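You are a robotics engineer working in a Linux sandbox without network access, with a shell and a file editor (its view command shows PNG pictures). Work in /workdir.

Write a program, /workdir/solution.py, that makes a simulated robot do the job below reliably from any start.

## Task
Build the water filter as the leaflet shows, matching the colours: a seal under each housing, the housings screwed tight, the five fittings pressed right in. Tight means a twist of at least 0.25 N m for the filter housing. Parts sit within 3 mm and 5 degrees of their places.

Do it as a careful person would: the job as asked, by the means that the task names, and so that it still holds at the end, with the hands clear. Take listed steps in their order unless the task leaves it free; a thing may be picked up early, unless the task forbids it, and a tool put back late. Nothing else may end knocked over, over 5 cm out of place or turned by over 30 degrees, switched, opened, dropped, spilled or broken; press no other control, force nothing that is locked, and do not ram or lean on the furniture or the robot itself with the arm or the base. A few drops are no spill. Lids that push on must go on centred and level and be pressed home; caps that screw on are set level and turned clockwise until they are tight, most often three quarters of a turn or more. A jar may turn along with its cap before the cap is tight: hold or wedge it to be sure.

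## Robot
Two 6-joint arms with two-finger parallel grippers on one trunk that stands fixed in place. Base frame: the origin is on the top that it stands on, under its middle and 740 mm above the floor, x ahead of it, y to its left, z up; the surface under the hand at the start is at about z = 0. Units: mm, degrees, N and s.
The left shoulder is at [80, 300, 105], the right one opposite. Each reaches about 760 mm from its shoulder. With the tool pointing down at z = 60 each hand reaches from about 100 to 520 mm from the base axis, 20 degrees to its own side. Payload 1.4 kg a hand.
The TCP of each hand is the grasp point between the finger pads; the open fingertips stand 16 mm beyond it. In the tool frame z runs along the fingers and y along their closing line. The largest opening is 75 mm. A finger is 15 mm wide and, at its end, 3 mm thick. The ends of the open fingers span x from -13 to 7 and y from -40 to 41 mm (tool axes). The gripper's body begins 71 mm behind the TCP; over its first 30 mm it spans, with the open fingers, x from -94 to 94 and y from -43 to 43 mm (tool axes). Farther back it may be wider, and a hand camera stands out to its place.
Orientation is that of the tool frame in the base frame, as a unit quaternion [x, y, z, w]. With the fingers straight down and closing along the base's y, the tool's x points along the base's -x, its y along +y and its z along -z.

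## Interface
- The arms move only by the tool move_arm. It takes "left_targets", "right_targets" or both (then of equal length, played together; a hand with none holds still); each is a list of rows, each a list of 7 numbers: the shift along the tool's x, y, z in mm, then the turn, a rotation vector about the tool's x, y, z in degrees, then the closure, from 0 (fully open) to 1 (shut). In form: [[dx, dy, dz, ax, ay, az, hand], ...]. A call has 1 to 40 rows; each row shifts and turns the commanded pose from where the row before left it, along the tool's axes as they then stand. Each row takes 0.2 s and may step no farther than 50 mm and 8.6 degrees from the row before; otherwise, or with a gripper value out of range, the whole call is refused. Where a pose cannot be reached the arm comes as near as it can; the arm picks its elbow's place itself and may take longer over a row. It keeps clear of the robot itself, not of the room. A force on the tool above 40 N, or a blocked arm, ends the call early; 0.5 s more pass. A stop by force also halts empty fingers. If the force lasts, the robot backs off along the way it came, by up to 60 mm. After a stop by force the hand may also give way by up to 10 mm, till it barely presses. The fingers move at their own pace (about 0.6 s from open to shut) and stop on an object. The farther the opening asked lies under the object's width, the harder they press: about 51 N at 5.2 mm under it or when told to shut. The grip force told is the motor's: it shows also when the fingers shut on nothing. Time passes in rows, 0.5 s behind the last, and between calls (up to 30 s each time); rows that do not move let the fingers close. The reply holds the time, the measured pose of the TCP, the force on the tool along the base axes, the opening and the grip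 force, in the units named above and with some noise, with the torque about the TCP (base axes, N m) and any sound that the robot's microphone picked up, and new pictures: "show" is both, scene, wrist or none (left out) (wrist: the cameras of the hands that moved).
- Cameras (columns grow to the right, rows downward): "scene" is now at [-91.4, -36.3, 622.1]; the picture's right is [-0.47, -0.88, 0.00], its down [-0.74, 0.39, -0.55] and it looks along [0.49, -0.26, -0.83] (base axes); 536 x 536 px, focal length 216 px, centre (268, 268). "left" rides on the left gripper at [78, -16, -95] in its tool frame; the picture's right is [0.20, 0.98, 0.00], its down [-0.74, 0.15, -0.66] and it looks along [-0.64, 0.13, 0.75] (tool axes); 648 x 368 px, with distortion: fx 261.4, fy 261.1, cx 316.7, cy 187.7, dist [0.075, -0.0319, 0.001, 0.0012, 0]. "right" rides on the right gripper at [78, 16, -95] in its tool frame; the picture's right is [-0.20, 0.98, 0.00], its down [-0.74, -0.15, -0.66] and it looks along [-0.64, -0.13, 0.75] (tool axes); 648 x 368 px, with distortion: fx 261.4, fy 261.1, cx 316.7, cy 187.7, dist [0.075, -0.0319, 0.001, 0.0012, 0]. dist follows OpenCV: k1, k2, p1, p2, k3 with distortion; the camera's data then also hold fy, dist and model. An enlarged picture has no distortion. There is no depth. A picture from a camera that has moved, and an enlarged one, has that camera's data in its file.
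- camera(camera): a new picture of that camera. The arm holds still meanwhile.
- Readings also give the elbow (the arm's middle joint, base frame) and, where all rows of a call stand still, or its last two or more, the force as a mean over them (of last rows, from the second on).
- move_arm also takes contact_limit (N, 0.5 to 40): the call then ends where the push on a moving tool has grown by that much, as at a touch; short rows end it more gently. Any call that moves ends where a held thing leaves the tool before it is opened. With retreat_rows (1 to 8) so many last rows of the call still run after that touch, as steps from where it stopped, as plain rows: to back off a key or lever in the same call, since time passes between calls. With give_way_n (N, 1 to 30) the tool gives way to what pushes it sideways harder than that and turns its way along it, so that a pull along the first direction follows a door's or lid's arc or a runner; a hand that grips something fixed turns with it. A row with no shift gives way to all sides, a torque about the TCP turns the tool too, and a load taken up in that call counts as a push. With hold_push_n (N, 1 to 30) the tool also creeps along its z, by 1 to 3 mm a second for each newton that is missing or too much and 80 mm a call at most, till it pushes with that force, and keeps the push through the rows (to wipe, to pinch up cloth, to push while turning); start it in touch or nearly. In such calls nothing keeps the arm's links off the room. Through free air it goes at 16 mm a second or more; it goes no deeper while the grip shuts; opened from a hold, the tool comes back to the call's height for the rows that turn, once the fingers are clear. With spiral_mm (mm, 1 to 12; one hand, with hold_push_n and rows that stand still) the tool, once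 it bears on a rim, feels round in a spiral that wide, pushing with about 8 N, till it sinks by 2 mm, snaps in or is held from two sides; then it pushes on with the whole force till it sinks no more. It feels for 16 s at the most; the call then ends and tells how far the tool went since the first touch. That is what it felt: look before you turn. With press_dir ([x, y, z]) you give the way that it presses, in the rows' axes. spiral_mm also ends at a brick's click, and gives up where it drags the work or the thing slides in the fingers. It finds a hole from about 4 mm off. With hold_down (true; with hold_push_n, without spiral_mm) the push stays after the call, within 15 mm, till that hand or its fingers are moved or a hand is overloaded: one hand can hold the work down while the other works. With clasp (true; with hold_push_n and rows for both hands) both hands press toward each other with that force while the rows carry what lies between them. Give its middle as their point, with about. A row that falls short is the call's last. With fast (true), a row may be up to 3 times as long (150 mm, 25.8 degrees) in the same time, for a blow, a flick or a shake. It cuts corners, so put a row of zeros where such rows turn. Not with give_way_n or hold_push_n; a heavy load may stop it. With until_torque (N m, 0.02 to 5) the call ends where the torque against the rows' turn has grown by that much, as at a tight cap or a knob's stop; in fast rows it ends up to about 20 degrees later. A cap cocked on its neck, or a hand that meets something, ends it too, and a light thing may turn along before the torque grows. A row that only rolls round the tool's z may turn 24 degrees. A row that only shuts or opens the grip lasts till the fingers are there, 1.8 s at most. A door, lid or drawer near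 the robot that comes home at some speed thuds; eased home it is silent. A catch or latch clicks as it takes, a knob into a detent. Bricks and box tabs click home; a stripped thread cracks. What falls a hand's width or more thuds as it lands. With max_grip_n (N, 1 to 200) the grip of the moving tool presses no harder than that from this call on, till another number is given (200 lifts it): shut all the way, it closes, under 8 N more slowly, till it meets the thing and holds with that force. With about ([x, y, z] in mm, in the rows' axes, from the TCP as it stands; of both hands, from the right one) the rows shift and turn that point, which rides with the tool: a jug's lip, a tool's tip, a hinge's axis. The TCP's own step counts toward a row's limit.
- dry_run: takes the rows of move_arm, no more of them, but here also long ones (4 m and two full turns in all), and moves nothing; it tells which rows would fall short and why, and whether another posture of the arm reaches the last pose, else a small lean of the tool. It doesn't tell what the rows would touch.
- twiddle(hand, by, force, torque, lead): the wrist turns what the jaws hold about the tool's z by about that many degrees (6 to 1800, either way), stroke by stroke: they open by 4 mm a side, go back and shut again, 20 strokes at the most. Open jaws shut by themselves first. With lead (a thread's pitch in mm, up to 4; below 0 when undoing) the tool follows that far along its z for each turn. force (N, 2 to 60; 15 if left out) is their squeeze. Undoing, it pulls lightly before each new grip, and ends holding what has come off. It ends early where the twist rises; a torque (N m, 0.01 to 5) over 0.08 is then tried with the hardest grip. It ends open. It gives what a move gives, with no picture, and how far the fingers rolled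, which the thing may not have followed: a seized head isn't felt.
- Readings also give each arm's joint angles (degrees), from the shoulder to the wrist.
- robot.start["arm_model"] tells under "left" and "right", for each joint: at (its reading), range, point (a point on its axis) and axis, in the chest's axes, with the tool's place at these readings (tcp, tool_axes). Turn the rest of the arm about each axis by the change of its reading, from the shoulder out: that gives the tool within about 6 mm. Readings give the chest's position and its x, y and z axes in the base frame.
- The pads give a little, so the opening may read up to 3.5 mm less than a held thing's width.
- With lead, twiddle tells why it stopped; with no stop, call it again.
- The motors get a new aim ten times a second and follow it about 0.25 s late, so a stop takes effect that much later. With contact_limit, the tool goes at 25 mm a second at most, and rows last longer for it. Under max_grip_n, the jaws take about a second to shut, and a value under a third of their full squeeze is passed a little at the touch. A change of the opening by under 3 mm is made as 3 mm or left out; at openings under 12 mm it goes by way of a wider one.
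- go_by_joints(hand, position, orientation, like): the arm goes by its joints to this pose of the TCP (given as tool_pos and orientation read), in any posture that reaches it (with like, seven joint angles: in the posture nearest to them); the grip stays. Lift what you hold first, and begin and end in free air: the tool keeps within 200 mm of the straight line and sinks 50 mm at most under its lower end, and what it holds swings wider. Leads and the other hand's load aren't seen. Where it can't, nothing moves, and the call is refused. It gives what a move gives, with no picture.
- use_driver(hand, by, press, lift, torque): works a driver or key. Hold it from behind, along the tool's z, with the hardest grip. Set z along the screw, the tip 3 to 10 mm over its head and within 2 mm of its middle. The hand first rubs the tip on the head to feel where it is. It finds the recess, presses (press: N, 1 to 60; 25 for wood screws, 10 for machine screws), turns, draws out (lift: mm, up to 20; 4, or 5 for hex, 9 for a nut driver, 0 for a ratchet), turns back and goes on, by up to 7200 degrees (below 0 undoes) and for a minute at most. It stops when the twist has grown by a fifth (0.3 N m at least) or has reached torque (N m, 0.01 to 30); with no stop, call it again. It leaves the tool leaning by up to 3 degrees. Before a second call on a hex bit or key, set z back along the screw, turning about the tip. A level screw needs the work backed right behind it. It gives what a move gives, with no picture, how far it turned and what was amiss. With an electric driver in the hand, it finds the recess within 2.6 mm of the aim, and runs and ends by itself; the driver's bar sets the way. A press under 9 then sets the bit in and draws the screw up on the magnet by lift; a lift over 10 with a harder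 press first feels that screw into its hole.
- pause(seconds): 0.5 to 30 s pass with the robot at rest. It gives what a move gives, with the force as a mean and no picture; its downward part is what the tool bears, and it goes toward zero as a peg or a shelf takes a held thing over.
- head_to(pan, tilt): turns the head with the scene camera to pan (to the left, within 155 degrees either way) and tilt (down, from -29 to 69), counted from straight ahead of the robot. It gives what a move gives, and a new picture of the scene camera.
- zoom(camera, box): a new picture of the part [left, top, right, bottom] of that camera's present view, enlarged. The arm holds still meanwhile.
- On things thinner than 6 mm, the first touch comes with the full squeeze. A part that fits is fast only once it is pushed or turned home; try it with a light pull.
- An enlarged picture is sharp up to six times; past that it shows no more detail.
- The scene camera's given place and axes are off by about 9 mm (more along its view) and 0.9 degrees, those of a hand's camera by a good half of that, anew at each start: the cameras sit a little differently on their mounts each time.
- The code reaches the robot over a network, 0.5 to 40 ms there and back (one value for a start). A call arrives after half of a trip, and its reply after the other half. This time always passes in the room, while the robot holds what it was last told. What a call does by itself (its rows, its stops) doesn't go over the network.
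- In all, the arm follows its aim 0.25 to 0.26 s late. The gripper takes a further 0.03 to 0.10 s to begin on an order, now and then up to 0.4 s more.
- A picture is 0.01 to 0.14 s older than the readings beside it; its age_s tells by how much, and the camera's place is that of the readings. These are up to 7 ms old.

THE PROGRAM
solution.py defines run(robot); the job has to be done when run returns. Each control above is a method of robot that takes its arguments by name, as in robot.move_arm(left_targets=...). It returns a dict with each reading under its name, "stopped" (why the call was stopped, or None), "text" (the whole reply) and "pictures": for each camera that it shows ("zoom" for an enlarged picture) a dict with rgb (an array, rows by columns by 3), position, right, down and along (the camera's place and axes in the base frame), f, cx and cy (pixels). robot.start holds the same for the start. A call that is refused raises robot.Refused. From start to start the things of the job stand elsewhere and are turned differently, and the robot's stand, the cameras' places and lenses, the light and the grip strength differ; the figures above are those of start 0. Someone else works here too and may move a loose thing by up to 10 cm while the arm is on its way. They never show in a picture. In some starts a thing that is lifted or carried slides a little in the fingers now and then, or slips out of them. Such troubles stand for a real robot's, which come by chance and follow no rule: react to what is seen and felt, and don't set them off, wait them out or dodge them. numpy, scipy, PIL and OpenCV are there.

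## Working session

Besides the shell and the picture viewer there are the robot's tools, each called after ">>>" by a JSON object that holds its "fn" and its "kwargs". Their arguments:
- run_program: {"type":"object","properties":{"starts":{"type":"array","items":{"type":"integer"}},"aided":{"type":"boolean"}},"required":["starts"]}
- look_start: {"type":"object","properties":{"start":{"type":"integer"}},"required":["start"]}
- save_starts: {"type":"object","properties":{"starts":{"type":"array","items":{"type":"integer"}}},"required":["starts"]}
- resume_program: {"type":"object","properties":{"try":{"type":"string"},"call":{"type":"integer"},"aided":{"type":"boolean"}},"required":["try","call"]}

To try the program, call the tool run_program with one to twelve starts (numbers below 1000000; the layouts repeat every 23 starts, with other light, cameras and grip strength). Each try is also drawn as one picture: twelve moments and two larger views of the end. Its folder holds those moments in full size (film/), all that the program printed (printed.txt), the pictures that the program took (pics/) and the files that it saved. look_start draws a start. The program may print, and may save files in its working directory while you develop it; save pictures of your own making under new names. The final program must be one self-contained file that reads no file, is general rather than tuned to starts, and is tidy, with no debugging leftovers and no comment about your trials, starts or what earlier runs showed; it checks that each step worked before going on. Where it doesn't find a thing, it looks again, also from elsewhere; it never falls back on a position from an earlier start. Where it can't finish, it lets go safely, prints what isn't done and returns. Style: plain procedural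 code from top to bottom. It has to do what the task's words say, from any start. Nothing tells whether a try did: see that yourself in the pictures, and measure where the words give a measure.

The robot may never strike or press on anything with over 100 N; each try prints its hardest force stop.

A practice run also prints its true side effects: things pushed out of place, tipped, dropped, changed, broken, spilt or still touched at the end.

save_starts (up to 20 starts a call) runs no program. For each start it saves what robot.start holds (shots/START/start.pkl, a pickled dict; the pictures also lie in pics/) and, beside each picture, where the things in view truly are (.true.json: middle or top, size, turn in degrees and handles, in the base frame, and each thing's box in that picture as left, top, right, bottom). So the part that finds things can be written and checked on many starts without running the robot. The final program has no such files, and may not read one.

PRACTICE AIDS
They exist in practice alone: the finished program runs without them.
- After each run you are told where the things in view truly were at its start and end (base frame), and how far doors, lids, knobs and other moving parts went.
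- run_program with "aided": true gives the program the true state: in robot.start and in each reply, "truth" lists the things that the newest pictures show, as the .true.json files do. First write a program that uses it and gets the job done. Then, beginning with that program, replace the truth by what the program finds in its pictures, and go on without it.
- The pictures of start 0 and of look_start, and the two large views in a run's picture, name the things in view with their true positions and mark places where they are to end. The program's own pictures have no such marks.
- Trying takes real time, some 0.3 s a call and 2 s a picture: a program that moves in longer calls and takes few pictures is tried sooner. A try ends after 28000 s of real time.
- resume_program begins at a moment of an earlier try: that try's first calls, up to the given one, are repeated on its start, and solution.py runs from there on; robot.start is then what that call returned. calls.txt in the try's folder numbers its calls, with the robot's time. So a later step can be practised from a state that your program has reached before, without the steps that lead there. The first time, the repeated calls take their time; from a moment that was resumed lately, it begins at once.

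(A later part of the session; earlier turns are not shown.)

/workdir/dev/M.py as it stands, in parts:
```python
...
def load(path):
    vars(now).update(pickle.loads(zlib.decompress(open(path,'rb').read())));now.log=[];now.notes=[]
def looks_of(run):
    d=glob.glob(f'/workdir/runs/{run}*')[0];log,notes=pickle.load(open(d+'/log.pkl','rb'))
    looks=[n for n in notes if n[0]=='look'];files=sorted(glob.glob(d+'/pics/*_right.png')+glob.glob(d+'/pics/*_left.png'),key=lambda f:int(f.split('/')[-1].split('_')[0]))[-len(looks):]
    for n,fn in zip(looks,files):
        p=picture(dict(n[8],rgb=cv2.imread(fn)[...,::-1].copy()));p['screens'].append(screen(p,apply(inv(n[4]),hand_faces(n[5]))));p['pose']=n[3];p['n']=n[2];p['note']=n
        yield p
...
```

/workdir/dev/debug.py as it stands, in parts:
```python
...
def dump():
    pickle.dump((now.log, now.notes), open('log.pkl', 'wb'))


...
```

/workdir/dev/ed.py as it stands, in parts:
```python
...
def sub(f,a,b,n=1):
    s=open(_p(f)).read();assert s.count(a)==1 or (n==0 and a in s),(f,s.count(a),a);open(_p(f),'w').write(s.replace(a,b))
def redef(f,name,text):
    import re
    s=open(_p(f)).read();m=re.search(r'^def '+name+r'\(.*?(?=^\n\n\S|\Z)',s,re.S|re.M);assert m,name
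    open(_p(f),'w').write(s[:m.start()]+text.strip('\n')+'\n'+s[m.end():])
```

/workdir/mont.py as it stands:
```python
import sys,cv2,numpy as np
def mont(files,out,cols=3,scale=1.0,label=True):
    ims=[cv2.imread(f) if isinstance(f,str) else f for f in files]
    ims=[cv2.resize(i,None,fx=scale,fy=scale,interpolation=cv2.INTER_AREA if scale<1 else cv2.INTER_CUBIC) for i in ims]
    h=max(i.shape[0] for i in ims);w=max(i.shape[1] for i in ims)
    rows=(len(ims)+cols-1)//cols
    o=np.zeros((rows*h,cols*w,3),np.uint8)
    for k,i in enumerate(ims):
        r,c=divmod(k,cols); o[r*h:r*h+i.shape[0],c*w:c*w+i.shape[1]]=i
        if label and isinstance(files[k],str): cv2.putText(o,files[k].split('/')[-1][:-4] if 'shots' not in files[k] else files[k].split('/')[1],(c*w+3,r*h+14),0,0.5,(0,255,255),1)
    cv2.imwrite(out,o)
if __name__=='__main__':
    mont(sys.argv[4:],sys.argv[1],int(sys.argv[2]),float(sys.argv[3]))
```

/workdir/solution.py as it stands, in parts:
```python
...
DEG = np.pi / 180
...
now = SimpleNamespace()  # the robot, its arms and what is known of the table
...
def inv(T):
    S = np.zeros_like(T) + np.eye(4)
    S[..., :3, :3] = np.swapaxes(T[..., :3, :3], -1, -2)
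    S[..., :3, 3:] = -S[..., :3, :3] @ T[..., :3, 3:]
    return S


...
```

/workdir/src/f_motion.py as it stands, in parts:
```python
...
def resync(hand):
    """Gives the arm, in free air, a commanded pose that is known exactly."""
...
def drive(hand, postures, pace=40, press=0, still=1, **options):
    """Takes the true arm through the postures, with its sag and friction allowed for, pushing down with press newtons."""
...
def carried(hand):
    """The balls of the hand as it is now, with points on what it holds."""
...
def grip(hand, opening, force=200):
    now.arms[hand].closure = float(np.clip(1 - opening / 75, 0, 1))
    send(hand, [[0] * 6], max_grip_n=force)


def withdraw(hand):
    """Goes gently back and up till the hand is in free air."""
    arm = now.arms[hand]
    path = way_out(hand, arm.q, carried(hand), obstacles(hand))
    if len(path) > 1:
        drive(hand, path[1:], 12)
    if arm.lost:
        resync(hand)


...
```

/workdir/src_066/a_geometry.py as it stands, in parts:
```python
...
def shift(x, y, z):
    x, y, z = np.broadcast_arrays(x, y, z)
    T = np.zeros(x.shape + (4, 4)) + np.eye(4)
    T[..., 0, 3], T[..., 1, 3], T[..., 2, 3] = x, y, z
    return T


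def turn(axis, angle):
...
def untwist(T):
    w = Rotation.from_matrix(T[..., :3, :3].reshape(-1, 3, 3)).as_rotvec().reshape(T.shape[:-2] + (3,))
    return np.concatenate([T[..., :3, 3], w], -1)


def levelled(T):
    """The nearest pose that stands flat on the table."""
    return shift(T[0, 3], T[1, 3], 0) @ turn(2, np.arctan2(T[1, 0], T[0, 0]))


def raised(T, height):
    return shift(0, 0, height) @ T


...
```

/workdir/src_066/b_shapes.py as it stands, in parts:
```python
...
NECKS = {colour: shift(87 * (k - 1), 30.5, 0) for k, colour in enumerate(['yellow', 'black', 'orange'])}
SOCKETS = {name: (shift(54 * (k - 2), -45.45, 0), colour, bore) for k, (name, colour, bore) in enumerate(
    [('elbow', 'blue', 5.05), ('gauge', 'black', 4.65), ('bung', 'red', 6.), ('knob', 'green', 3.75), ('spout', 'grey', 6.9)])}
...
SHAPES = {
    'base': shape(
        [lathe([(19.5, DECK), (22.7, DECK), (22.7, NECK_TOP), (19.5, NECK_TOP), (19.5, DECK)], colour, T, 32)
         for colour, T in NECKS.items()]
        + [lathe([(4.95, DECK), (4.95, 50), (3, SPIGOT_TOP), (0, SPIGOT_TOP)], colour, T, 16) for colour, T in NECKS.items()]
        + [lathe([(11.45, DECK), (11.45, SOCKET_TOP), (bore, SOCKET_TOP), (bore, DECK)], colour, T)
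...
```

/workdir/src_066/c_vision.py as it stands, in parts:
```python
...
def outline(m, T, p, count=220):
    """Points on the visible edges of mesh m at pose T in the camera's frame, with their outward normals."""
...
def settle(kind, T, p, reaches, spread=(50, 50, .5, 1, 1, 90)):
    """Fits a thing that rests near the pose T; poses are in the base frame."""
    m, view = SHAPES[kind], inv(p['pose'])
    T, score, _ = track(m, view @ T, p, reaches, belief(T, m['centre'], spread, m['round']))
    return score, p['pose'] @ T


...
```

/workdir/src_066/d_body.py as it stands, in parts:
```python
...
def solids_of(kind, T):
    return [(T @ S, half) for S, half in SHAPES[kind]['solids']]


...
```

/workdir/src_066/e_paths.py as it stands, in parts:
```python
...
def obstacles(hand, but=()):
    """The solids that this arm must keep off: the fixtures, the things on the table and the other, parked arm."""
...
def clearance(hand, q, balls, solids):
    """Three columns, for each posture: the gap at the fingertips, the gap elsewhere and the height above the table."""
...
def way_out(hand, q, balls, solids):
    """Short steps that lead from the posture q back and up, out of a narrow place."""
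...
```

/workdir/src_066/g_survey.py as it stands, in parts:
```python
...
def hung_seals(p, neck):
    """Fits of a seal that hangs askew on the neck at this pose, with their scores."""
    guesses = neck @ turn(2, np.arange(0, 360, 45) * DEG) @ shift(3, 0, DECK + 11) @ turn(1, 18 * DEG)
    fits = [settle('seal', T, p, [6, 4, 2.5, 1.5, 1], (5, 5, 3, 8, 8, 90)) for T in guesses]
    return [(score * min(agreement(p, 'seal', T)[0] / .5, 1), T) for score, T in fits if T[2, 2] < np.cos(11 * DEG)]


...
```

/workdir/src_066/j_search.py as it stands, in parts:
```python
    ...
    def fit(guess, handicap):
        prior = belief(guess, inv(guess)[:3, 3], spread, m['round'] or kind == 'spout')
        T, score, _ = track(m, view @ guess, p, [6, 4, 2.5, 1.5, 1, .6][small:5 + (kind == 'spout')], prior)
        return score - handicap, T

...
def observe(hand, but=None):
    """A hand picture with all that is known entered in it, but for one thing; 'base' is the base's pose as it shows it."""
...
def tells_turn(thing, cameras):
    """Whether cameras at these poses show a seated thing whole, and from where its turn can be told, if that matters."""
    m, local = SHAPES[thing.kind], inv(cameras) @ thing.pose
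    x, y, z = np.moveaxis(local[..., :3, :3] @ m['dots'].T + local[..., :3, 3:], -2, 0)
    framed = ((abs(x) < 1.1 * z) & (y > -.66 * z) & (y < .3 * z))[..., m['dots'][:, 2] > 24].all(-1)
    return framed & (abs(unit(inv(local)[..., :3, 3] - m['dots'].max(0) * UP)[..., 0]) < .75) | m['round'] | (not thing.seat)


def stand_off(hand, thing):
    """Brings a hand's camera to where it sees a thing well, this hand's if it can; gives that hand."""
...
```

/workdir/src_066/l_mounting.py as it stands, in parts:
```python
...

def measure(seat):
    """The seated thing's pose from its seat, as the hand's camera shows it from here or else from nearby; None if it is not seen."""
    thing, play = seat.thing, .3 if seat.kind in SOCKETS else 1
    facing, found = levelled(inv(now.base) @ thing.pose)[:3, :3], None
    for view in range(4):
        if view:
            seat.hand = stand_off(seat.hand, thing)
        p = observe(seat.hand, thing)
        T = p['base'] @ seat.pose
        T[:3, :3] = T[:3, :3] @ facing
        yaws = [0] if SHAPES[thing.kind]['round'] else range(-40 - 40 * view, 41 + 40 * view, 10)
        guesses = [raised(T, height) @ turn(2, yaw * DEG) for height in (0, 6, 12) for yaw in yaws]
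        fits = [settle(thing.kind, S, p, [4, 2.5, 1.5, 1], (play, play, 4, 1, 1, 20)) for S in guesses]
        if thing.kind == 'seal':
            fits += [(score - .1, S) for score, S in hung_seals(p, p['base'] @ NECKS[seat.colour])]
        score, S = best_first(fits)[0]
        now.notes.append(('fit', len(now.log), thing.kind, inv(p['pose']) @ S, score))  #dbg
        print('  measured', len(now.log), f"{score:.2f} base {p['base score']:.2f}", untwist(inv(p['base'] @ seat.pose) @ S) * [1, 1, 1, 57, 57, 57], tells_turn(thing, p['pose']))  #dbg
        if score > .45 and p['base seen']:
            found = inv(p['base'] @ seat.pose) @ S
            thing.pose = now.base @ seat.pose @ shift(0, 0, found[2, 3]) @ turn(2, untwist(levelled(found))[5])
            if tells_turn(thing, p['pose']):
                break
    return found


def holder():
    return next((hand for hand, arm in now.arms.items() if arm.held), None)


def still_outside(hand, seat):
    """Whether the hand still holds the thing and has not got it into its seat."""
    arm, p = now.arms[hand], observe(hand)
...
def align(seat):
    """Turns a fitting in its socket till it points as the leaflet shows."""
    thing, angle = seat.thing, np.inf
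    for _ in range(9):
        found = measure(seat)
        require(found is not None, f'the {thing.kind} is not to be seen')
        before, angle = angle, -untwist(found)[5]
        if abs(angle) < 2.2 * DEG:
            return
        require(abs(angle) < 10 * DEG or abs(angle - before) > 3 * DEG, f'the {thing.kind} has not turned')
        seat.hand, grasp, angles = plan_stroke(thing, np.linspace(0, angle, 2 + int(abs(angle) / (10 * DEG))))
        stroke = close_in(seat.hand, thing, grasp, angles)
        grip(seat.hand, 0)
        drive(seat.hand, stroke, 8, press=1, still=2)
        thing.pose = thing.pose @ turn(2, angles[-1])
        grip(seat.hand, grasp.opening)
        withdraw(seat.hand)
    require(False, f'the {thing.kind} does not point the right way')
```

```bash
cd /workdir && cat src/c_vision.py | sed -n 60,248p
```

```text
    return ((uv > border) & (uv < np.array(p['label'].shape[::-1]) - 1 - border)).all(-1)


def on_plane(p, uv, z):
    """Where the rays through the pixels uv come down to the height z."""
    ray = np.concatenate([(uv - p['centre']) / p['f'], np.ones(uv.shape[:-1] + (1,))], -1) @ p['pose'][:3, :3].T
    return p['pose'][:3, 3] + ray * (z - p['pose'][2, 3]) / np.minimum(ray[..., 2:], -1e-3)


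def screen(p, faces):
    """Those of the faces, given in the camera's frame, that can hide something: their planes and boxes."""
    normal = np.cross(faces[:, 2] - faces[:, 0], faces[:, 3] - faces[:, 1])
    level = (normal * faces[:, 0]).sum(1)
    front = (level < 0) & (faces[..., 2].max(1) > 1)
    faces, uv = faces[front], pixel(p, faces[front])
    sides = np.cross(faces, np.roll(faces, -1, 1))
    return np.concatenate([normal[front, None], sides], 1), level[front], uv.min(1), uv.max(1)


def hidden(p, points, screens):
    """Which points, given in the camera's frame, lie behind one of the screens."""
    behind, uv, nearer = np.zeros(len(points), bool), pixel(p, points), points - .4 * unit(points)
    for planes, level, low, high in screens:
        near = (low < uv.max(0, initial=0)).all(1) & (high > uv.min(0, initial=9999)).all(1)
        if near.any():
            reach = (planes[near].reshape(-1, 3) @ nearer.T).reshape(near.sum(), 5, -1)
            behind |= ((reach[:, 0] < level[near, None]) & (reach[:, 1:].max(1) <= 0)).any(0)
    return behind


def outline(m, T, p, count=220):
    """Points on the visible edges of mesh m at pose T in the camera's frame, with their outward normals."""
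    facing = ((inv(T)[:3, 3] - m['faces'][:, 0]) * m['normal']).sum(1) > 0
    one, other = facing[m['one']], facing[m['other']]
    edge = np.nonzero((one != other) | (one & m['crease']))[0]
    a, b = apply(T, m['start'][edge]), apply(T, m['end'][edge])
    along = pixel(p, b) - pixel(p, a)
    ends = np.r_[0, np.cumsum(size(along) * (a[:, 2] > 15) * (b[:, 2] > 15) * in_view(p, pixel(p, (a + b) / 2), -300))]
    step = np.clip(ends[-1] / count, 2.5, 9 if count > 100 else 99)
    marks = np.arange(step / 2, ends[-1], step)
    k = np.searchsorted(ends, marks) - 1
    edge, points = edge[k], a[k] + ((marks - ends[k]) / (ends[k + 1] - ends[k]))[:, None] * (b - a)[k]
    normal = unit(along[k])[:, ::-1] * [-1, 1] * np.where(one[edge], 1, -1)[:, None]
    own = ~hidden(p, points, [screen(p, apply(T, m['faces'][facing]))])
    seen = own & in_view(p, pixel(p, points)) & ~hidden(p, points, p['screens'] if count > 100 else [])
    edge = edge[seen]
    return dict(points=apply(inv(T), points[seen]), normal=normal[seen], rim=(one != other)[edge], step=step,
                colour=m['colour'][np.where(one, m['one'], m['other'])[edge]], share=seen.sum() / max(own.sum(), 1))


def likeness(p, colour, uv):
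    """How well the pixels uv suit the colours; chrome is told by the many edges of what it mirrors."""
    return labels(p, uv, 'busy') if colour.min() == CHROME else MATCH[colour, labels(p, uv)]


def find_edges(p, uv, c, reaches):
    """For each point of an outline: the offset to the likeliest edge across it, within about its reach, and how sure that is."""
    reach = np.quantile(reaches, .75)
    h, chrome = max(.5, reach / 14), c['colour'].min() == CHROME
    s = np.arange(-reach - 2 * h, reach + 2.1 * h, h)
    line = (uv[:, None] + c['normal'][:, None] * s[:, None]).astype('f')
    aside = (c['normal'][:, None, ::-1] * [1, -1]).astype('f')
    values = sum(cv2.remap(p['image'], line + k * aside, None, cv2.INTER_LINEAR, borderMode=cv2.BORDER_REPLICATE) for k in (-1, 0, 1))
    slope = size(values[:, 2:] - values[:, :-2]) / (6 * h)
    depth = c['normal'][:, None] * (4 if chrome else max(2, reach / 5))
    inside, outside = (likeness(p, c['colour'][:, None], line[:, 2:-2] + k * depth) for k in (-1, 1))
    if chrome:
        fit = (.3 + inside) * (1.3 - outside) / np.sqrt(np.maximum(slope[:, 1:-1], 12))
        inside = (.6 + .4 * inside) * (1 - .3 * outside)
    else:
        fit = (.12 + .88 * inside) * (1 - .4 * outside * c['rim'][:, None])
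    peak = (slope[:, 1:-1] >= slope[:, :-2]) & (slope[:, 1:-1] > slope[:, 2:])
    best = (np.sqrt(slope[:, 1:-1]) * peak * fit * np.exp(-(s[2:-2] / reaches[:, None]) ** 2)).argmax(1)
    row = np.arange(len(best))
    before, at, after = (slope[row, best + k] for k in range(3))
    offset = s[best + 2] + h * np.clip(.5 * (before - after) / np.minimum(before - 2 * at + after, -1e-6), -1, 1)
    return offset, np.clip((at - 1.2) / 4, 0, 1) * peak[row, best] * (.2 + .8 * inside[row, best])


def belief(T, centre, spread, spins=False):
    """Information on a thing's own twist, from spreads (mm, degrees) along the axes that T is given in."""
    R = T[:3, :3]
    A = np.block([[R, R @ np.cross(np.eye(3), centre).T], [np.zeros((3, 3)), R]])
    A[:, 5] *= not spins
    A /= (np.array(spread) * [1, 1, 1, DEG, DEG, DEG])[:, None]
    return A.T @ A


def track(m, T, p, reaches, prior=np.zeros((6, 6)), believed=None):
    """Fits mesh m to the picture's edges, from pose T in the camera's frame; reaches are search widths in mm.

    Returns the pose, the share of the outline that was found, and the information on the pose.
    """
    believed, score, info = T if believed is None else believed, 0., np.zeros((6, 6))
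    for reach in reaches:
        c = outline(m, T, p)
        if len(c['points']) < 12:
            return T, 0., np.zeros((6, 6))
        points, normal = c['points'], c['normal']
        at = apply(T, points)
        scale = p['f'] / at[:, 2]
        offset, sure = find_edges(p, pixel(p, at), c, np.maximum(reach * scale, 2))
        target = (pixel(p, at) * normal).sum(1) + offset
        slack = np.maximum(.7, max(m['rough'], reach / 4) * scale)
        for _ in range(4):
            at = apply(T, points)
            miss = target - (pixel(p, at) * normal).sum(1)
            pull = np.c_[normal, -(normal * at[:, :2]).sum(1) / at[:, 2]] * p['f'] / at[:, 2:] @ T[:3, :3]
            J = np.c_[pull, np.cross(points, pull)]
            weight = sure / (1 + (miss / slack) ** 2) ** 2
            JW = J.T * weight * min(1, c['step'] / 4) / (1 + (.3 * scale) ** 2)
            info = JW @ J
            damping = np.diag([.02] * 3 + [100] * 3)
            T = T @ twist(np.linalg.solve(info + prior + damping, JW @ miss - prior @ untwist(inv(believed) @ T)))
        score = np.average(sure * np.exp(-(miss / slack / 1.5) ** 2), weights=1 + c['rim'])
    return T, score * min(1, .4 + .6 * c['share'] / m['enough']), info


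def settle(kind, T, p, reaches, spread=(50, 50, .5, 1, 1, 90)):
    """Fits a thing that rests near the pose T; poses are in the base frame."""
    m, view = SHAPES[kind], inv(p['pose'])
    T, score, _ = track(m, view @ T, p, reaches, belief(T, m['centre'], spread, m['round']))
    return score, p['pose'] @ T


def best_first(fits):
    return sorted(fits, key=lambda fit: -fit[0])


def agreement(p, kind, T):
    """How much of a thing at the pose T the picture would show, and which share of that has the thing's colour."""
    m, S = SHAPES[kind], inv(p['pose']) @ T
    points = apply(S, m['faces'].mean(1))
    uv = pixel(p, points)[None]
    facing = m['area'] * np.maximum(-(unit(points) * (m['normal'] @ S[:3, :3].T)).sum(1), 0)
    shown = facing * (in_view(p, uv) & (labels(p, uv, 'shadow') == 0))[0] * (points[:, 2] > 30) * ~hidden(p, points, p['screens'])
    return shown.sum() / facing.sum(), likeness(p, m['colour'], uv)[0] @ shown / max(shown.sum(), 1)


def patches(m, key, p, near, within):
    """Groups of pixels where a thing's anchor may be, going by its colour."""
    mask = (p['busy'] > .6 if key == CHROME else (MATCH[key] == 1)[p['label']]) > p['known']
    mask = cv2.morphologyEx(mask.astype(np.uint8), cv2.MORPH_OPEN, np.ones((8, 8) if key == CHROME else (3, 3), np.uint8))
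    _, groups, stats, middles = cv2.connectedComponentsWithStats(mask)
    spots = on_plane(p, middles, m['anchor'][2] / 2)
    scales = p['f'] / np.maximum(apply(inv(p['pose']), spots)[:, 2], 30)
    areas = stats[1:, 4] / scales[1:] ** 2
    for k in np.nonzero((areas > m['least']) & (areas < 30 * m['reach'] ** 2))[0] + 1:
        v, u = np.nonzero(groups[stats[k, 1]:, stats[k, 0]:][:stats[k, 3], :stats[k, 2]] == k)
        area = np.zeros(stats[k, 3:1:-1], np.uint8)
        cv2.fillConvexPoly(area, cv2.convexHull(np.c_[u, v].astype(np.int32)), 1)
        step = max(1, int(m['grain'] * scales[k] * .8))
        uv = np.argwhere(area[::step, ::step])[:, ::-1] * step + stats[k, :2]
        uv = uv[size(on_plane(p, uv, m['anchor'][2] / 2)[:, :2] - near[:2]) < within + m['anchor'][2] / 2]
        for piece in np.array_split(uv, 1 + len(uv) // 800)[:4]:
            if len(piece):
                yield piece


def coarse_fits(m, p, uv, rest):
    """For each way that a thing in this rest may be turned: where among the pixels uv its anchor suits best, and how well."""
    view, spots = inv(p['pose']), on_plane(p, uv, apply(rest, m['anchor'])[2])
    steps = 1 if m['round'] and abs(rest[2, 2]) > .99 else int(np.clip(m['reach'] * 3 / m['grain'], 18, 72))
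    middle, fits = spots.mean(0), []
    moves = ((spots - middle) @ view[:3, :3].T)[:, None]
    for yaw in np.arange(steps) * 2 * np.pi / steps:
        T = turn(2, yaw) @ rest
        T = shift(*middle - apply(T, m['anchor'])) @ T
        c = outline(m, view @ T, p, 70)
        if c['rim'].sum() > 10:
            at = (apply(view @ T, c['points']) + moves).astype('f')
            edge, depth = pixel(p, at), c['normal'] * m['grain'] * .7 * p['f'] / at[0, 0, 2]
            inside, outside = (likeness(p, c['colour'], edge + k * depth) for k in (-1, 1))
            fit = np.maximum(inside * (1 - .7 * outside * c['rim']), .4 * labels(p, edge - depth, 'known')).mean(1)
            fits.append((fit.max(), shift(*spots[fit.argmax()] - middle) @ T))
    return best_first(fits)


def detect(kind, p, near, within, rests, tries=8, play=(.5, .5)):
    """Likely poses of a thing in a picture, with their scores, the best first; play is that of its height and its tilt."""
    m, found, tried = SHAPES[kind], [], []
    guesses = [(fit + .12 * (rank == 0), T) for key in m['keys'] for uv in patches(m, key, p, near, within) for rest in rests
               for rank, (fit, T) in enumerate(coarse_fits(m, p, uv, rest)) if fit > .25]
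    for _, T in best_first(guesses):
        close = [S for S in tried if size(apply(S, m['centre']) - apply(T, m['centre'])) < m['reach'] * .6]
        if len(tried) < tries and len(close) < 3 + len(rests) and all(size(untwist(inv(S) @ T)[3:]) > 25 * DEG for S in close):
            tried.append(T)
            found.append(settle(kind, T, p, m['grain'] * np.array([2.2, 1.5, 1, .6, .3]), (50, 50, *play, play[1], 90)))
    return best_first(found)
```

```bash
cd /workdir && cat > /tmp/t.py <<'E'
exec(open('/workdir/dev/M.py').read())
import re
cv2.setNumThreads(1)
m=SHAPES['spout'];res=[]
runs=sorted(glob.glob('/workdir/runs/0[56][0-9]_start*'))[int(sys.argv[1])::2]
for d in runs:
    try: L=open(d+'/trace.txt').read().split('\n');log,notes=pickle.load(open(d+'/log.pkl','rb'))
    except: continue
    on=False;want={};prior=None;seq=0
    fits={x[1]:x for x in notes if x[0]=='fit' and x[2]=='spout'}
    for l in L:
        if 'mounted spout' in l: on=True
        if 'done spout' in l: on=False; 
        k=re.match(r'\s+measured (\d+) ([\d.]+) base ([\d.]+) \[(.*)\] (\w+)',l)
        if k and int(k[1]) in fits:
            a=float(k[4].split()[-1])
            if on and prior is not None and not ('109' in d and int(k[1])>790): want[int(k[1])]=(prior,a,k[5],float(k[3]))
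            if float(k[2])>.45 and float(k[3])>.35: prior=a
        k=re.match(r'STROKE (\d+) ([\d.]+) (\w+) \[(.*?)\] \[(.*?)\] \[(.*?)\]',l)
        if k and on: prior+=float(k[6].split()[-1])
    if not want: continue
    for p in looks_of(d.split('/')[-1]):
        if p['n'] in want:
            prior,a,tells,bs=want[p['n']]
            S0=levelled(p['pose']@fits[p['n']][3]);S0=S0@turn(2,(prior-a)*DEG)
            S0[:3,3]=(p['pose']@fits[p['n']][3])[:3,3]
            S0[2,3]=min(S0[2,3],34)
            fs=[settle('spout',S0@turn(2,y*DEG),p,[4,2.5,1.5,1],(.3,.3,4,1,1,20)) for y in range(-60,61,10)]
            rows=[(s,outline(m,inv(p['pose'])@S,p)['share'],prior+untwist(levelled(inv(S0)@S))[5]/DEG) for s,S in fs]
            res.append((d.split('/')[-1],p['n'],prior,a,tells,bs,rows))
        if p['n']>max(want): break
pickle.dump(res,open(f'/tmp/sp{sys.argv[1]}.pkl','wb'))
E
(python /tmp/t.py 0 & python /tmp/t.py 1; wait); cat > /tmp/u.py <<'E'
import pickle,numpy as np
R=sorted(pickle.load(open('/tmp/sp0.pkl','rb'))+pickle.load(open('/tmp/sp1.pkl','rb')))
print(len(R))
for run,n,prior,a,tells,bs,rows in R:
    r=np.array(rows);old=r[r[:,0].argmax()]
    adj=r[:,0]*r[:,1]+.25*(1-r[:,1]);new=r[adj.argmax()]
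    if abs(old[2]-new[2])>3 or (abs(old[2]-prior)>7 and tells=='True' and bs>.35 and old[0]>.45):
        print(run,n,f'prior {prior:.0f} was {a:.0f} {tells} base {bs} | old {old[2]:.0f} ({old[0]:.2f} sh {old[1]:.2f}) new {new[2]:.0f} ({new[0]:.2f} sh {new[1]:.2f})')
E
python /tmp/u.py
```

```text
262
053_start59 936 prior 1 was 0 True base 0.5 | old -4 (0.67 sh 0.83) new 0 (0.66 sh 0.87)
053_start66 789 prior 44 was 41 False base 0.73 | old 43 (0.55 sh 0.76) new 74 (0.52 sh 0.85)
053_start69 864 prior 79 was 82 True base 0.64 | old 133 (0.58 sh 0.73) new 82 (0.57 sh 1.00)
053_start71 880 prior 62 was 51 True base 0.76 | old 51 (0.58 sh 0.97) new 51 (0.58 sh 0.97)
053_start71 902 prior 25 was 36 True base 0.81 | old 36 (0.53 sh 1.00) new 36 (0.53 sh 1.00)
054_start74 762 prior 144 was 100 True base 0.82 | old 100 (0.64 sh 0.85) new 100 (0.64 sh 0.85)
054_start74 765 prior 140 was 100 True base 0.62 | old 100 (0.59 sh 0.92) new 100 (0.59 sh 0.92)
054_start74 785 prior 45 was 42 False base 0.62 | old 41 (0.51 sh 0.75) new 71 (0.51 sh 0.83)
054_start74 807 prior 19 was 20 False base 0.54 | old 36 (0.43 sh 0.79) new 61 (0.43 sh 0.83)
059_start85 879 prior -26 was -24 False base 0.38 | old -18 (0.37 sh 0.61) new 23 (0.37 sh 0.69)
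059_start90 784 prior 44 was 55 False base 0.46 | old 54 (0.48 sh 0.75) new 101 (0.46 sh 0.95)
059_start92 925 prior 49 was 53 False base 0.82 | old 113 (0.46 sh 0.35) new 39 (0.41 sh 0.86)
059_start92 961 prior -11 was 0 True base 0.74 | old 0 (0.61 sh 0.90) new 0 (0.61 sh 0.90)
059_start93 792 prior 17 was 27 False base 0.49 | old 32 (0.44 sh 0.77) new -32 (0.43 sh 1.00)
059_start93 803 prior -0 was 39 True base 0.84 | old 61 (0.58 sh 0.91) new 61 (0.58 sh 0.91)
059_start93 806 prior -0 was 61 True base 0.88 | old 61 (0.71 sh 0.82) new 61 (0.71 sh 0.82)
059_start94 885 prior 48 was 58 True base 0.71 | old 58 (0.58 sh 0.80) new 58 (0.58 sh 0.80)
059_start94 894 prior 48 was 60 False base 0.87 | old 62 (0.50 sh 0.63) new 22 (0.49 sh 0.75)
059_start94 907 prior 47 was 50 False base 0.84 | old 90 (0.56 sh 0.49) new 51 (0.54 sh 0.85)
059_start94 919 prior 42 was 50 True base 0.83 | old 103 (0.42 sh 0.44) new 44 (0.41 sh 1.00)
059_start94 931 prior 42 was 50 True base 0.84 | old 51 (0.60 sh 1.00) new 51 (0.60 sh 1.00)
059_start94 941 prior 42 was 50 True base 0.92 | old 50 (0.60 sh 0.96) new 50 (0.60 sh 0.96)
059_start94 951 prior 42 was 83 False base 0.81 | old 100 (0.52 sh 0.44) new 54 (0.46 sh 1.00)
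059_start94 953 prior 42 was 50 True base 0.78 | old 50 (0.64 sh 0.74) new 50 (0.64 sh 0.74)
059_start96 916 prior -8 was 2 True base 0.63 | old 2 (0.52 sh 0.98) new 2 (0.52 sh 0.98)
064_start96 832 prior -1 was -1 True base 0.77 | old 1 (0.60 sh 0.77) new -23 (0.56 sh 1.00)
066_start109 782 prior 76 was 101 True base 0.68 | old 132 (0.51 sh 0.69) new 84 (0.46 sh 1.00)
066_start117 816 prior 58 was 50 True base 0.8 | old 50 (0.60 sh 1.00) new 50 (0.60 sh 1.00)
066_start117 837 prior 25 was 28 True base 0.8 | old 39 (0.48 sh 1.00) new 39 (0.48 sh 1.00)
066_start117 848 prior 9 was 18 False base 0.82 | old -30 (0.36 sh 0.77) new 26 (0.35 sh 0.81)
066_start119 834 prior -1 was 16 True base 0.64 | old 16 (0.50 sh 0.79) new 16 (0.50 sh 0.79)
066_start120 840 prior 59 was 59 False base 0.59 | old 56 (0.52 sh 0.76) new 112 (0.46 sh 1.00)
066_start120 842 prior 59 was 61 True base 0.68 | old 66 (0.59 sh 0.85) new 66 (0.59 sh 0.85)
```

```bash
cd /workdir && sed -i "s|rows=\[(s,outline(m,inv(p\['pose'\])@S,p)\['share'\],prior+untwist(levelled(inv(S0)@S))\[5\]/DEG) for s,S in fs\]|rows=[(s,outline(m,inv(p['pose'])@S,p)['share'],prior+untwist(levelled(inv(S0)@S))[5]/DEG,track(NK,inv(p['pose'])@S,p,[1],1e6*np.eye(6))[1],outline(NK,inv(p['pose'])@S,p)['share']) for s,S in fs]|; s|^m=SHAPES\['spout'\];res=\[\]|m=SHAPES['spout'];res=[];NK=dict(mesh(tube(SWAN[3:],4.7,'chrome')),enough=.01)|" /tmp/t.py && (python /tmp/t.py 0 & python /tmp/t.py 1; wait); cat > /tmp/u.py <<'E'
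import pickle,numpy as np
R=sorted(pickle.load(open('/tmp/sp0.pkl','rb'))+pickle.load(open('/tmp/sp1.pkl','rb')))
print(len(R))
for run,n,prior,a,tells,bs,rows in R:
    r=np.array(rows);old=r[r[:,0].argmax()]
    neck=r[:,3]*r[:,4]+.2*(1-r[:,4])
    adj=r[:,0]+neck;new=r[adj.argmax()]
    pri=r[(r[:,0]-.1*np.minimum(abs(r[:,2]-prior)/30,1)).argmax()]
    both=r[(adj-.15*np.minimum(abs(r[:,2]-prior)/30,1)).argmax()]
    if np.ptp([old[2],new[2],pri[2],both[2]])>3 or (abs(old[2]-prior)>7 and tells=='True' and bs>.35 and old[0]>.45):
        print(run,n,f'prior {prior:.0f} was {a:.0f} {tells} | old {old[2]:.0f} ({old[0]:.2f} n{old[3]:.2f} sh {old[4]:.2f}) neck {new[2]:.0f} ({new[0]:.2f} n{new[3]:.2f} sh {new[4]:.2f}) pri {pri[2]:.0f} both {both[2]:.0f}')
E
python /tmp/u.py
```

```text
262
053_start59 936 prior 1 was 0 True | old -4 (0.67 n0.57 sh 0.62) neck 0 (0.66 n0.63 sh 0.71) pri 0 both 0
053_start69 864 prior 79 was 82 True | old 133 (0.58 n0.38 sh 0.35) neck 82 (0.57 n0.50 sh 1.00) pri 82 both 82
053_start71 880 prior 62 was 51 True | old 51 (0.58 n0.61 sh 1.00) neck 51 (0.58 n0.61 sh 1.00) pri 51 both 51
053_start71 902 prior 25 was 36 True | old 36 (0.53 n0.53 sh 1.00) neck 36 (0.53 n0.53 sh 1.00) pri 36 both 36
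054_start74 762 prior 144 was 100 True | old 100 (0.64 n0.69 sh 0.68) neck 100 (0.64 n0.69 sh 0.68) pri 100 both 100
054_start74 765 prior 140 was 100 True | old 100 (0.59 n0.63 sh 0.83) neck 100 (0.59 n0.63 sh 0.83) pri 136 both 100
054_start74 776 prior 73 was 72 True | old 72 (0.46 n0.49 sh 0.78) neck 110 (0.41 n0.56 sh 1.00) pri 72 both 72
054_start74 785 prior 45 was 42 False | old 41 (0.51 n0.30 sh 0.34) neck 47 (0.51 n0.33 sh 0.37) pri 47 both 47
054_start74 807 prior 19 was 20 False | old 36 (0.43 n0.34 sh 0.38) neck 19 (0.40 n0.46 sh 0.38) pri 19 both 19
054_start80 751 prior -0 was -12 False | old -11 (0.42 n0.38 sh 1.00) neck -2 (0.40 n0.43 sh 1.00) pri -2 both -2
059_start86 845 prior 69 was 68 False | old 51 (0.40 n0.38 sh 0.98) neck 51 (0.40 n0.38 sh 0.98) pri 69 both 51
059_start87 810 prior -0 was 1 True | old -10 (0.33 n0.35 sh 1.00) neck -10 (0.33 n0.35 sh 1.00) pri -0 both -10
059_start90 784 prior 44 was 55 False | old 54 (0.48 n0.23 sh 0.39) neck 52 (0.48 n0.25 sh 0.37) pri 41 both 52
059_start90 793 prior 27 was 32 False | old 40 (0.42 n0.42 sh 0.37) neck 40 (0.42 n0.42 sh 0.37) pri 32 both 40
059_start92 925 prior 49 was 53 False | old 113 (0.46 n0.00 sh 0.00) neck 2 (0.36 n0.34 sh 0.92) pri 66 both 59
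059_start92 961 prior -11 was 0 True | old 0 (0.61 n0.66 sh 0.82) neck 0 (0.61 n0.66 sh 0.82) pri 0 both 0
059_start93 803 prior -0 was 39 True | old 61 (0.58 n0.62 sh 0.85) neck 61 (0.58 n0.62 sh 0.85) pri 61 both 61
059_start93 806 prior -0 was 61 True | old 61 (0.71 n0.72 sh 0.68) neck 61 (0.71 n0.72 sh 0.68) pri 61 both 61
059_start94 885 prior 48 was 58 True | old 58 (0.58 n0.56 sh 0.63) neck 58 (0.58 n0.56 sh 0.63) pri 58 both 58
059_start94 894 prior 48 was 60 False | old 62 (0.50 n0.37 sh 0.36) neck 22 (0.49 n0.46 sh 0.71) pri 51 both 51
059_start94 907 prior 47 was 50 False | old 90 (0.56 n0.35 sh 0.13) neck 51 (0.54 n0.52 sh 0.73) pri 51 both 51
059_start94 919 prior 42 was 50 True | old 103 (0.42 n0.24 sh 0.22) neck 44 (0.41 n0.34 sh 1.00) pri 44 both 44
059_start94 931 prior 42 was 50 True | old 51 (0.60 n0.60 sh 1.00) neck 51 (0.60 n0.60 sh 1.00) pri 51 both 51
059_start94 941 prior 42 was 50 True | old 50 (0.60 n0.61 sh 1.00) neck 50 (0.60 n0.61 sh 1.00) pri 50 both 50
059_start94 951 prior 42 was 83 False | old 100 (0.52 n0.26 sh 0.16) neck 54 (0.46 n0.35 sh 1.00) pri 100 both 54
059_start94 953 prior 42 was 50 True | old 50 (0.64 n0.65 sh 0.58) neck 50 (0.64 n0.65 sh 0.58) pri 50 both 50
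059_start95 795 prior -28 was -62 False | old -82 (0.36 n0.28 sh 1.00) neck -29 (0.30 n0.40 sh 0.77) pri -29 both -29
059_start96 916 prior -8 was 2 True | old 2 (0.52 n0.57 sh 0.95) neck 2 (0.52 n0.57 sh 0.95) pri 2 both 2
066_start109 782 prior 76 was 101 True | old 132 (0.51 n0.17 sh 0.29) neck 75 (0.46 n0.32 sh 1.00) pri 75 both 75
066_start116 831 prior 14 was 18 True | old 16 (0.54 n0.44 sh 0.97) neck 22 (0.54 n0.47 sh 1.00) pri 16 both 22
066_start117 792 prior 86 was 164 False | old 149 (0.32 n0.37 sh 1.00) neck 149 (0.32 n0.37 sh 1.00) pri 84 both 149
066_start117 816 prior 58 was 50 True | old 50 (0.60 n0.62 sh 1.00) neck 50 (0.60 n0.62 sh 1.00) pri 50 both 50
066_start117 837 prior 25 was 28 True | old 39 (0.48 n0.37 sh 1.00) neck 27 (0.44 n0.46 sh 1.00) pri 39 both 27
066_start117 848 prior 9 was 18 False | old -30 (0.36 n0.28 sh 0.62) neck 26 (0.35 n0.37 sh 0.70) pri 9 both 9
066_start119 834 prior -1 was 16 True | old 16 (0.50 n0.40 sh 0.46) neck 16 (0.50 n0.40 sh 0.46) pri 16 both -2
066_start120 840 prior 59 was 59 False | old 56 (0.52 n0.42 sh 0.32) neck 112 (0.46 n0.38 sh 1.00) pri 56 both 58
066_start120 842 prior 59 was 61 True | old 66 (0.59 n0.47 sh 0.71) neck 66 (0.59 n0.47 sh 0.71) pri 57 both 57
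```

```bash
cd /workdir && cat > /tmp/e.py <<'E'
exec(open('/workdir/dev/ed.py').read())
redef('l','measure','''def measure(seat):
    """The seated thing's pose from its seat, as the hand's camera shows it from here or else from nearby; None if it is not seen.

    A turn that was not expected has to show in a second view.
    """
    thing, play = seat.thing, .3 if seat.kind in SOCKETS else 1
    expected, found = [levelled(inv(now.base @ seat.pose) @ thing.pose)], None

    def surprise(S):
        return 0 if SHAPES[thing.kind]['round'] else abs(untwist(inv(place @ expected) @ levelled(S))[:, 5]).min() / DEG

    for view in range(4):
        if view:
            seat.hand = stand_off(seat.hand, thing)
        p = observe(seat.hand, thing)
        place, facing = p['base'] @ seat.pose, turn(2, untwist(expected[0])[5])
        yaws = [0] if SHAPES[thing.kind]['round'] else range(-40 - 40 * view, 41 + 40 * view, 10)
        guesses = [raised(place, height) @ facing @ turn(2, yaw * DEG) for height in (0, 6, 12) for yaw in yaws]
        fits = [settle(thing.kind, S, p, [4, 2.5, 1.5, 1], (play, play, 4, 1, 1, 20)) for S in guesses]
        if thing.kind == 'seal':
            fits += [(score - .1, S) for score, S in hung_seals(p, p['base'] @ NECKS[seat.colour])]
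        score, S = max(fits, key=lambda fit: fit[0] - np.interp(surprise(fit[1]), (12, 24), (0, .1)))
        now.notes.append(('fit', len(now.log), thing.kind, inv(p['pose']) @ S, score))  #dbg
        print('  measured', len(now.log), f"{score:.2f} base {p['base score']:.2f}", untwist(inv(p['base'] @ seat.pose) @ S) * [1, 1, 1, 57, 57, 57], tells_turn(thing, p['pose']))  #dbg
        if score > .45 and p['base seen']:
            found = inv(place) @ S
            thing.pose = now.base @ seat.pose @ shift(0, 0, found[2, 3]) @ turn(2, untwist(levelled(found))[5])
            if tells_turn(thing, p['pose']) and surprise(S) < 8:
                break
            expected.append(levelled(found))
    return found
''')
redef('f','withdraw','''def withdraw(hand, maybe=()):
    """Goes gently back and up till the hand is in free air, keeping also off solids that may be there."""
    arm, balls = now.arms[hand], carried(hand)
    possible = [solid for solid in maybe if clearance(hand, arm.q[None], balls, [solid]).min() > 1]
    path = way_out(hand, arm.q, balls, obstacles(hand) + possible)
    if len(path) > 1:
        drive(hand, path[1:], 12)
    if arm.lost:
        resync(hand)
''')
sub('l','''        thing.pose = thing.pose @ turn(2, angles[-1])
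        grip(seat.hand, grasp.opening)
        withdraw(seat.hand)
''','''        lagging = [solid for share in (0, .5) for solid in solids_of(thing.kind, thing.pose @ turn(2, share * angles[-1]))]
        thing.pose = thing.pose @ turn(2, angles[-1])
        grip(seat.hand, grasp.opening)
        withdraw(seat.hand, lagging)
''')
E
python /tmp/e.py; sed -n '/^def levelled/,/^$/p;/^def untwist/,/^$/p;/^def inv/,/^$/p;/^def raised/,/^$/p;/^def solids_of/,/^$/p' src/*.py; grep -n "^inv\|^def twist" src/*.py; cat dev/ed.py
```

```text
def inv(T):
    S = np.zeros_like(T) + np.eye(4)
    S[..., :3, :3] = np.swapaxes(T[..., :3, :3], -1, -2)
    S[..., :3, 3:] = -S[..., :3, :3] @ T[..., :3, 3:]
    return S

def untwist(T):
    w = Rotation.from_matrix(T[..., :3, :3].reshape(-1, 3, 3)).as_rotvec().reshape(T.shape[:-2] + (3,))
    return np.concatenate([T[..., :3, 3], w], -1)

def levelled(T):
    """The nearest pose that stands flat on the table."""
    return shift(T[0, 3], T[1, 3], 0) @ turn(2, np.arctan2(T[1, 0], T[0, 0]))

def raised(T, height):
    return shift(0, 0, height) @ T

def inverse(hand, T):
    """Joint angles for tool poses, and the room left to the nearest limit (below 0: out of reach)."""
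    x, y, z = T[..., :3, 0], T[..., :3, 1], T[..., :3, 2]
    wrist = T[..., :3, 3] - 166.3 * z - 44 * x - [60, -300 * SIDE[hand], 105]
    q1 = np.arctan2(wrist[..., 1], wrist[..., 0])
    c, s = np.cos(q1), np.sin(q1)
    q5 = np.arcsin(np.clip(z[..., 1] * c - z[..., 0] * s, -1, 1))
    pitch = np.arctan2(-z[..., 2], z[..., 0] * c + z[..., 1] * s)
    radius = size(wrist[..., :2])
    out, high = radius - 20 - 74 * np.cos(pitch), wrist[..., 2] + 74 * np.sin(pitch)
    span, fore = np.hypot(out, high), np.hypot(245, 60)
    at_shoulder = (264 ** 2 + span ** 2 - fore ** 2) / (2 * 264 * span)
    at_elbow = (264 ** 2 + fore ** 2 - span ** 2) / (2 * 264 * fore)
    q2 = np.arctan2(out, high) - np.arccos(np.clip(at_shoulder, -1, 1))
    q3 = np.pi / 2 - np.arccos(np.clip(at_elbow, -1, 1)) + np.arctan2(60, 245)
    top = np.stack([np.sin(pitch) * c, np.sin(pitch) * s, np.cos(pitch)], -1)
    q6 = np.arctan2((y * top).sum(-1), -(x * top).sum(-1))
    q = np.stack([q1, q2, q3, wrap(pitch - q2 - q3), q5, q6], -1)
    room = np.minimum(np.minimum(q - LOW, HIGH - q).min(-1), (radius - 50) / 300)
    return q, np.where(abs(at_shoulder) > 1, -1, np.minimum(room, 78 * DEG - abs(q5)))

def solids_of(kind, T):
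    return [(T @ S, half) for S, half in SHAPES[kind]['solids']]

src/a_geometry.py:78:def twist(v):
import glob as _g
def _p(f): return _g.glob('/workdir/src/'+f+'*')[0]
def sub(f,a,b,n=1):
    s=open(_p(f)).read();assert s.count(a)==1 or (n==0 and a in s),(f,s.count(a),a);open(_p(f),'w').write(s.replace(a,b))
def redef(f,name,text):
    import re
    s=open(_p(f)).read();m=re.search(r'^def '+name+r'\(.*?(?=^\n\n\S|\Z)',s,re.S|re.M);assert m,name
    open(_p(f),'w').write(s[:m.start()]+text.strip('\n')+'\n'+s[m.end():])
```

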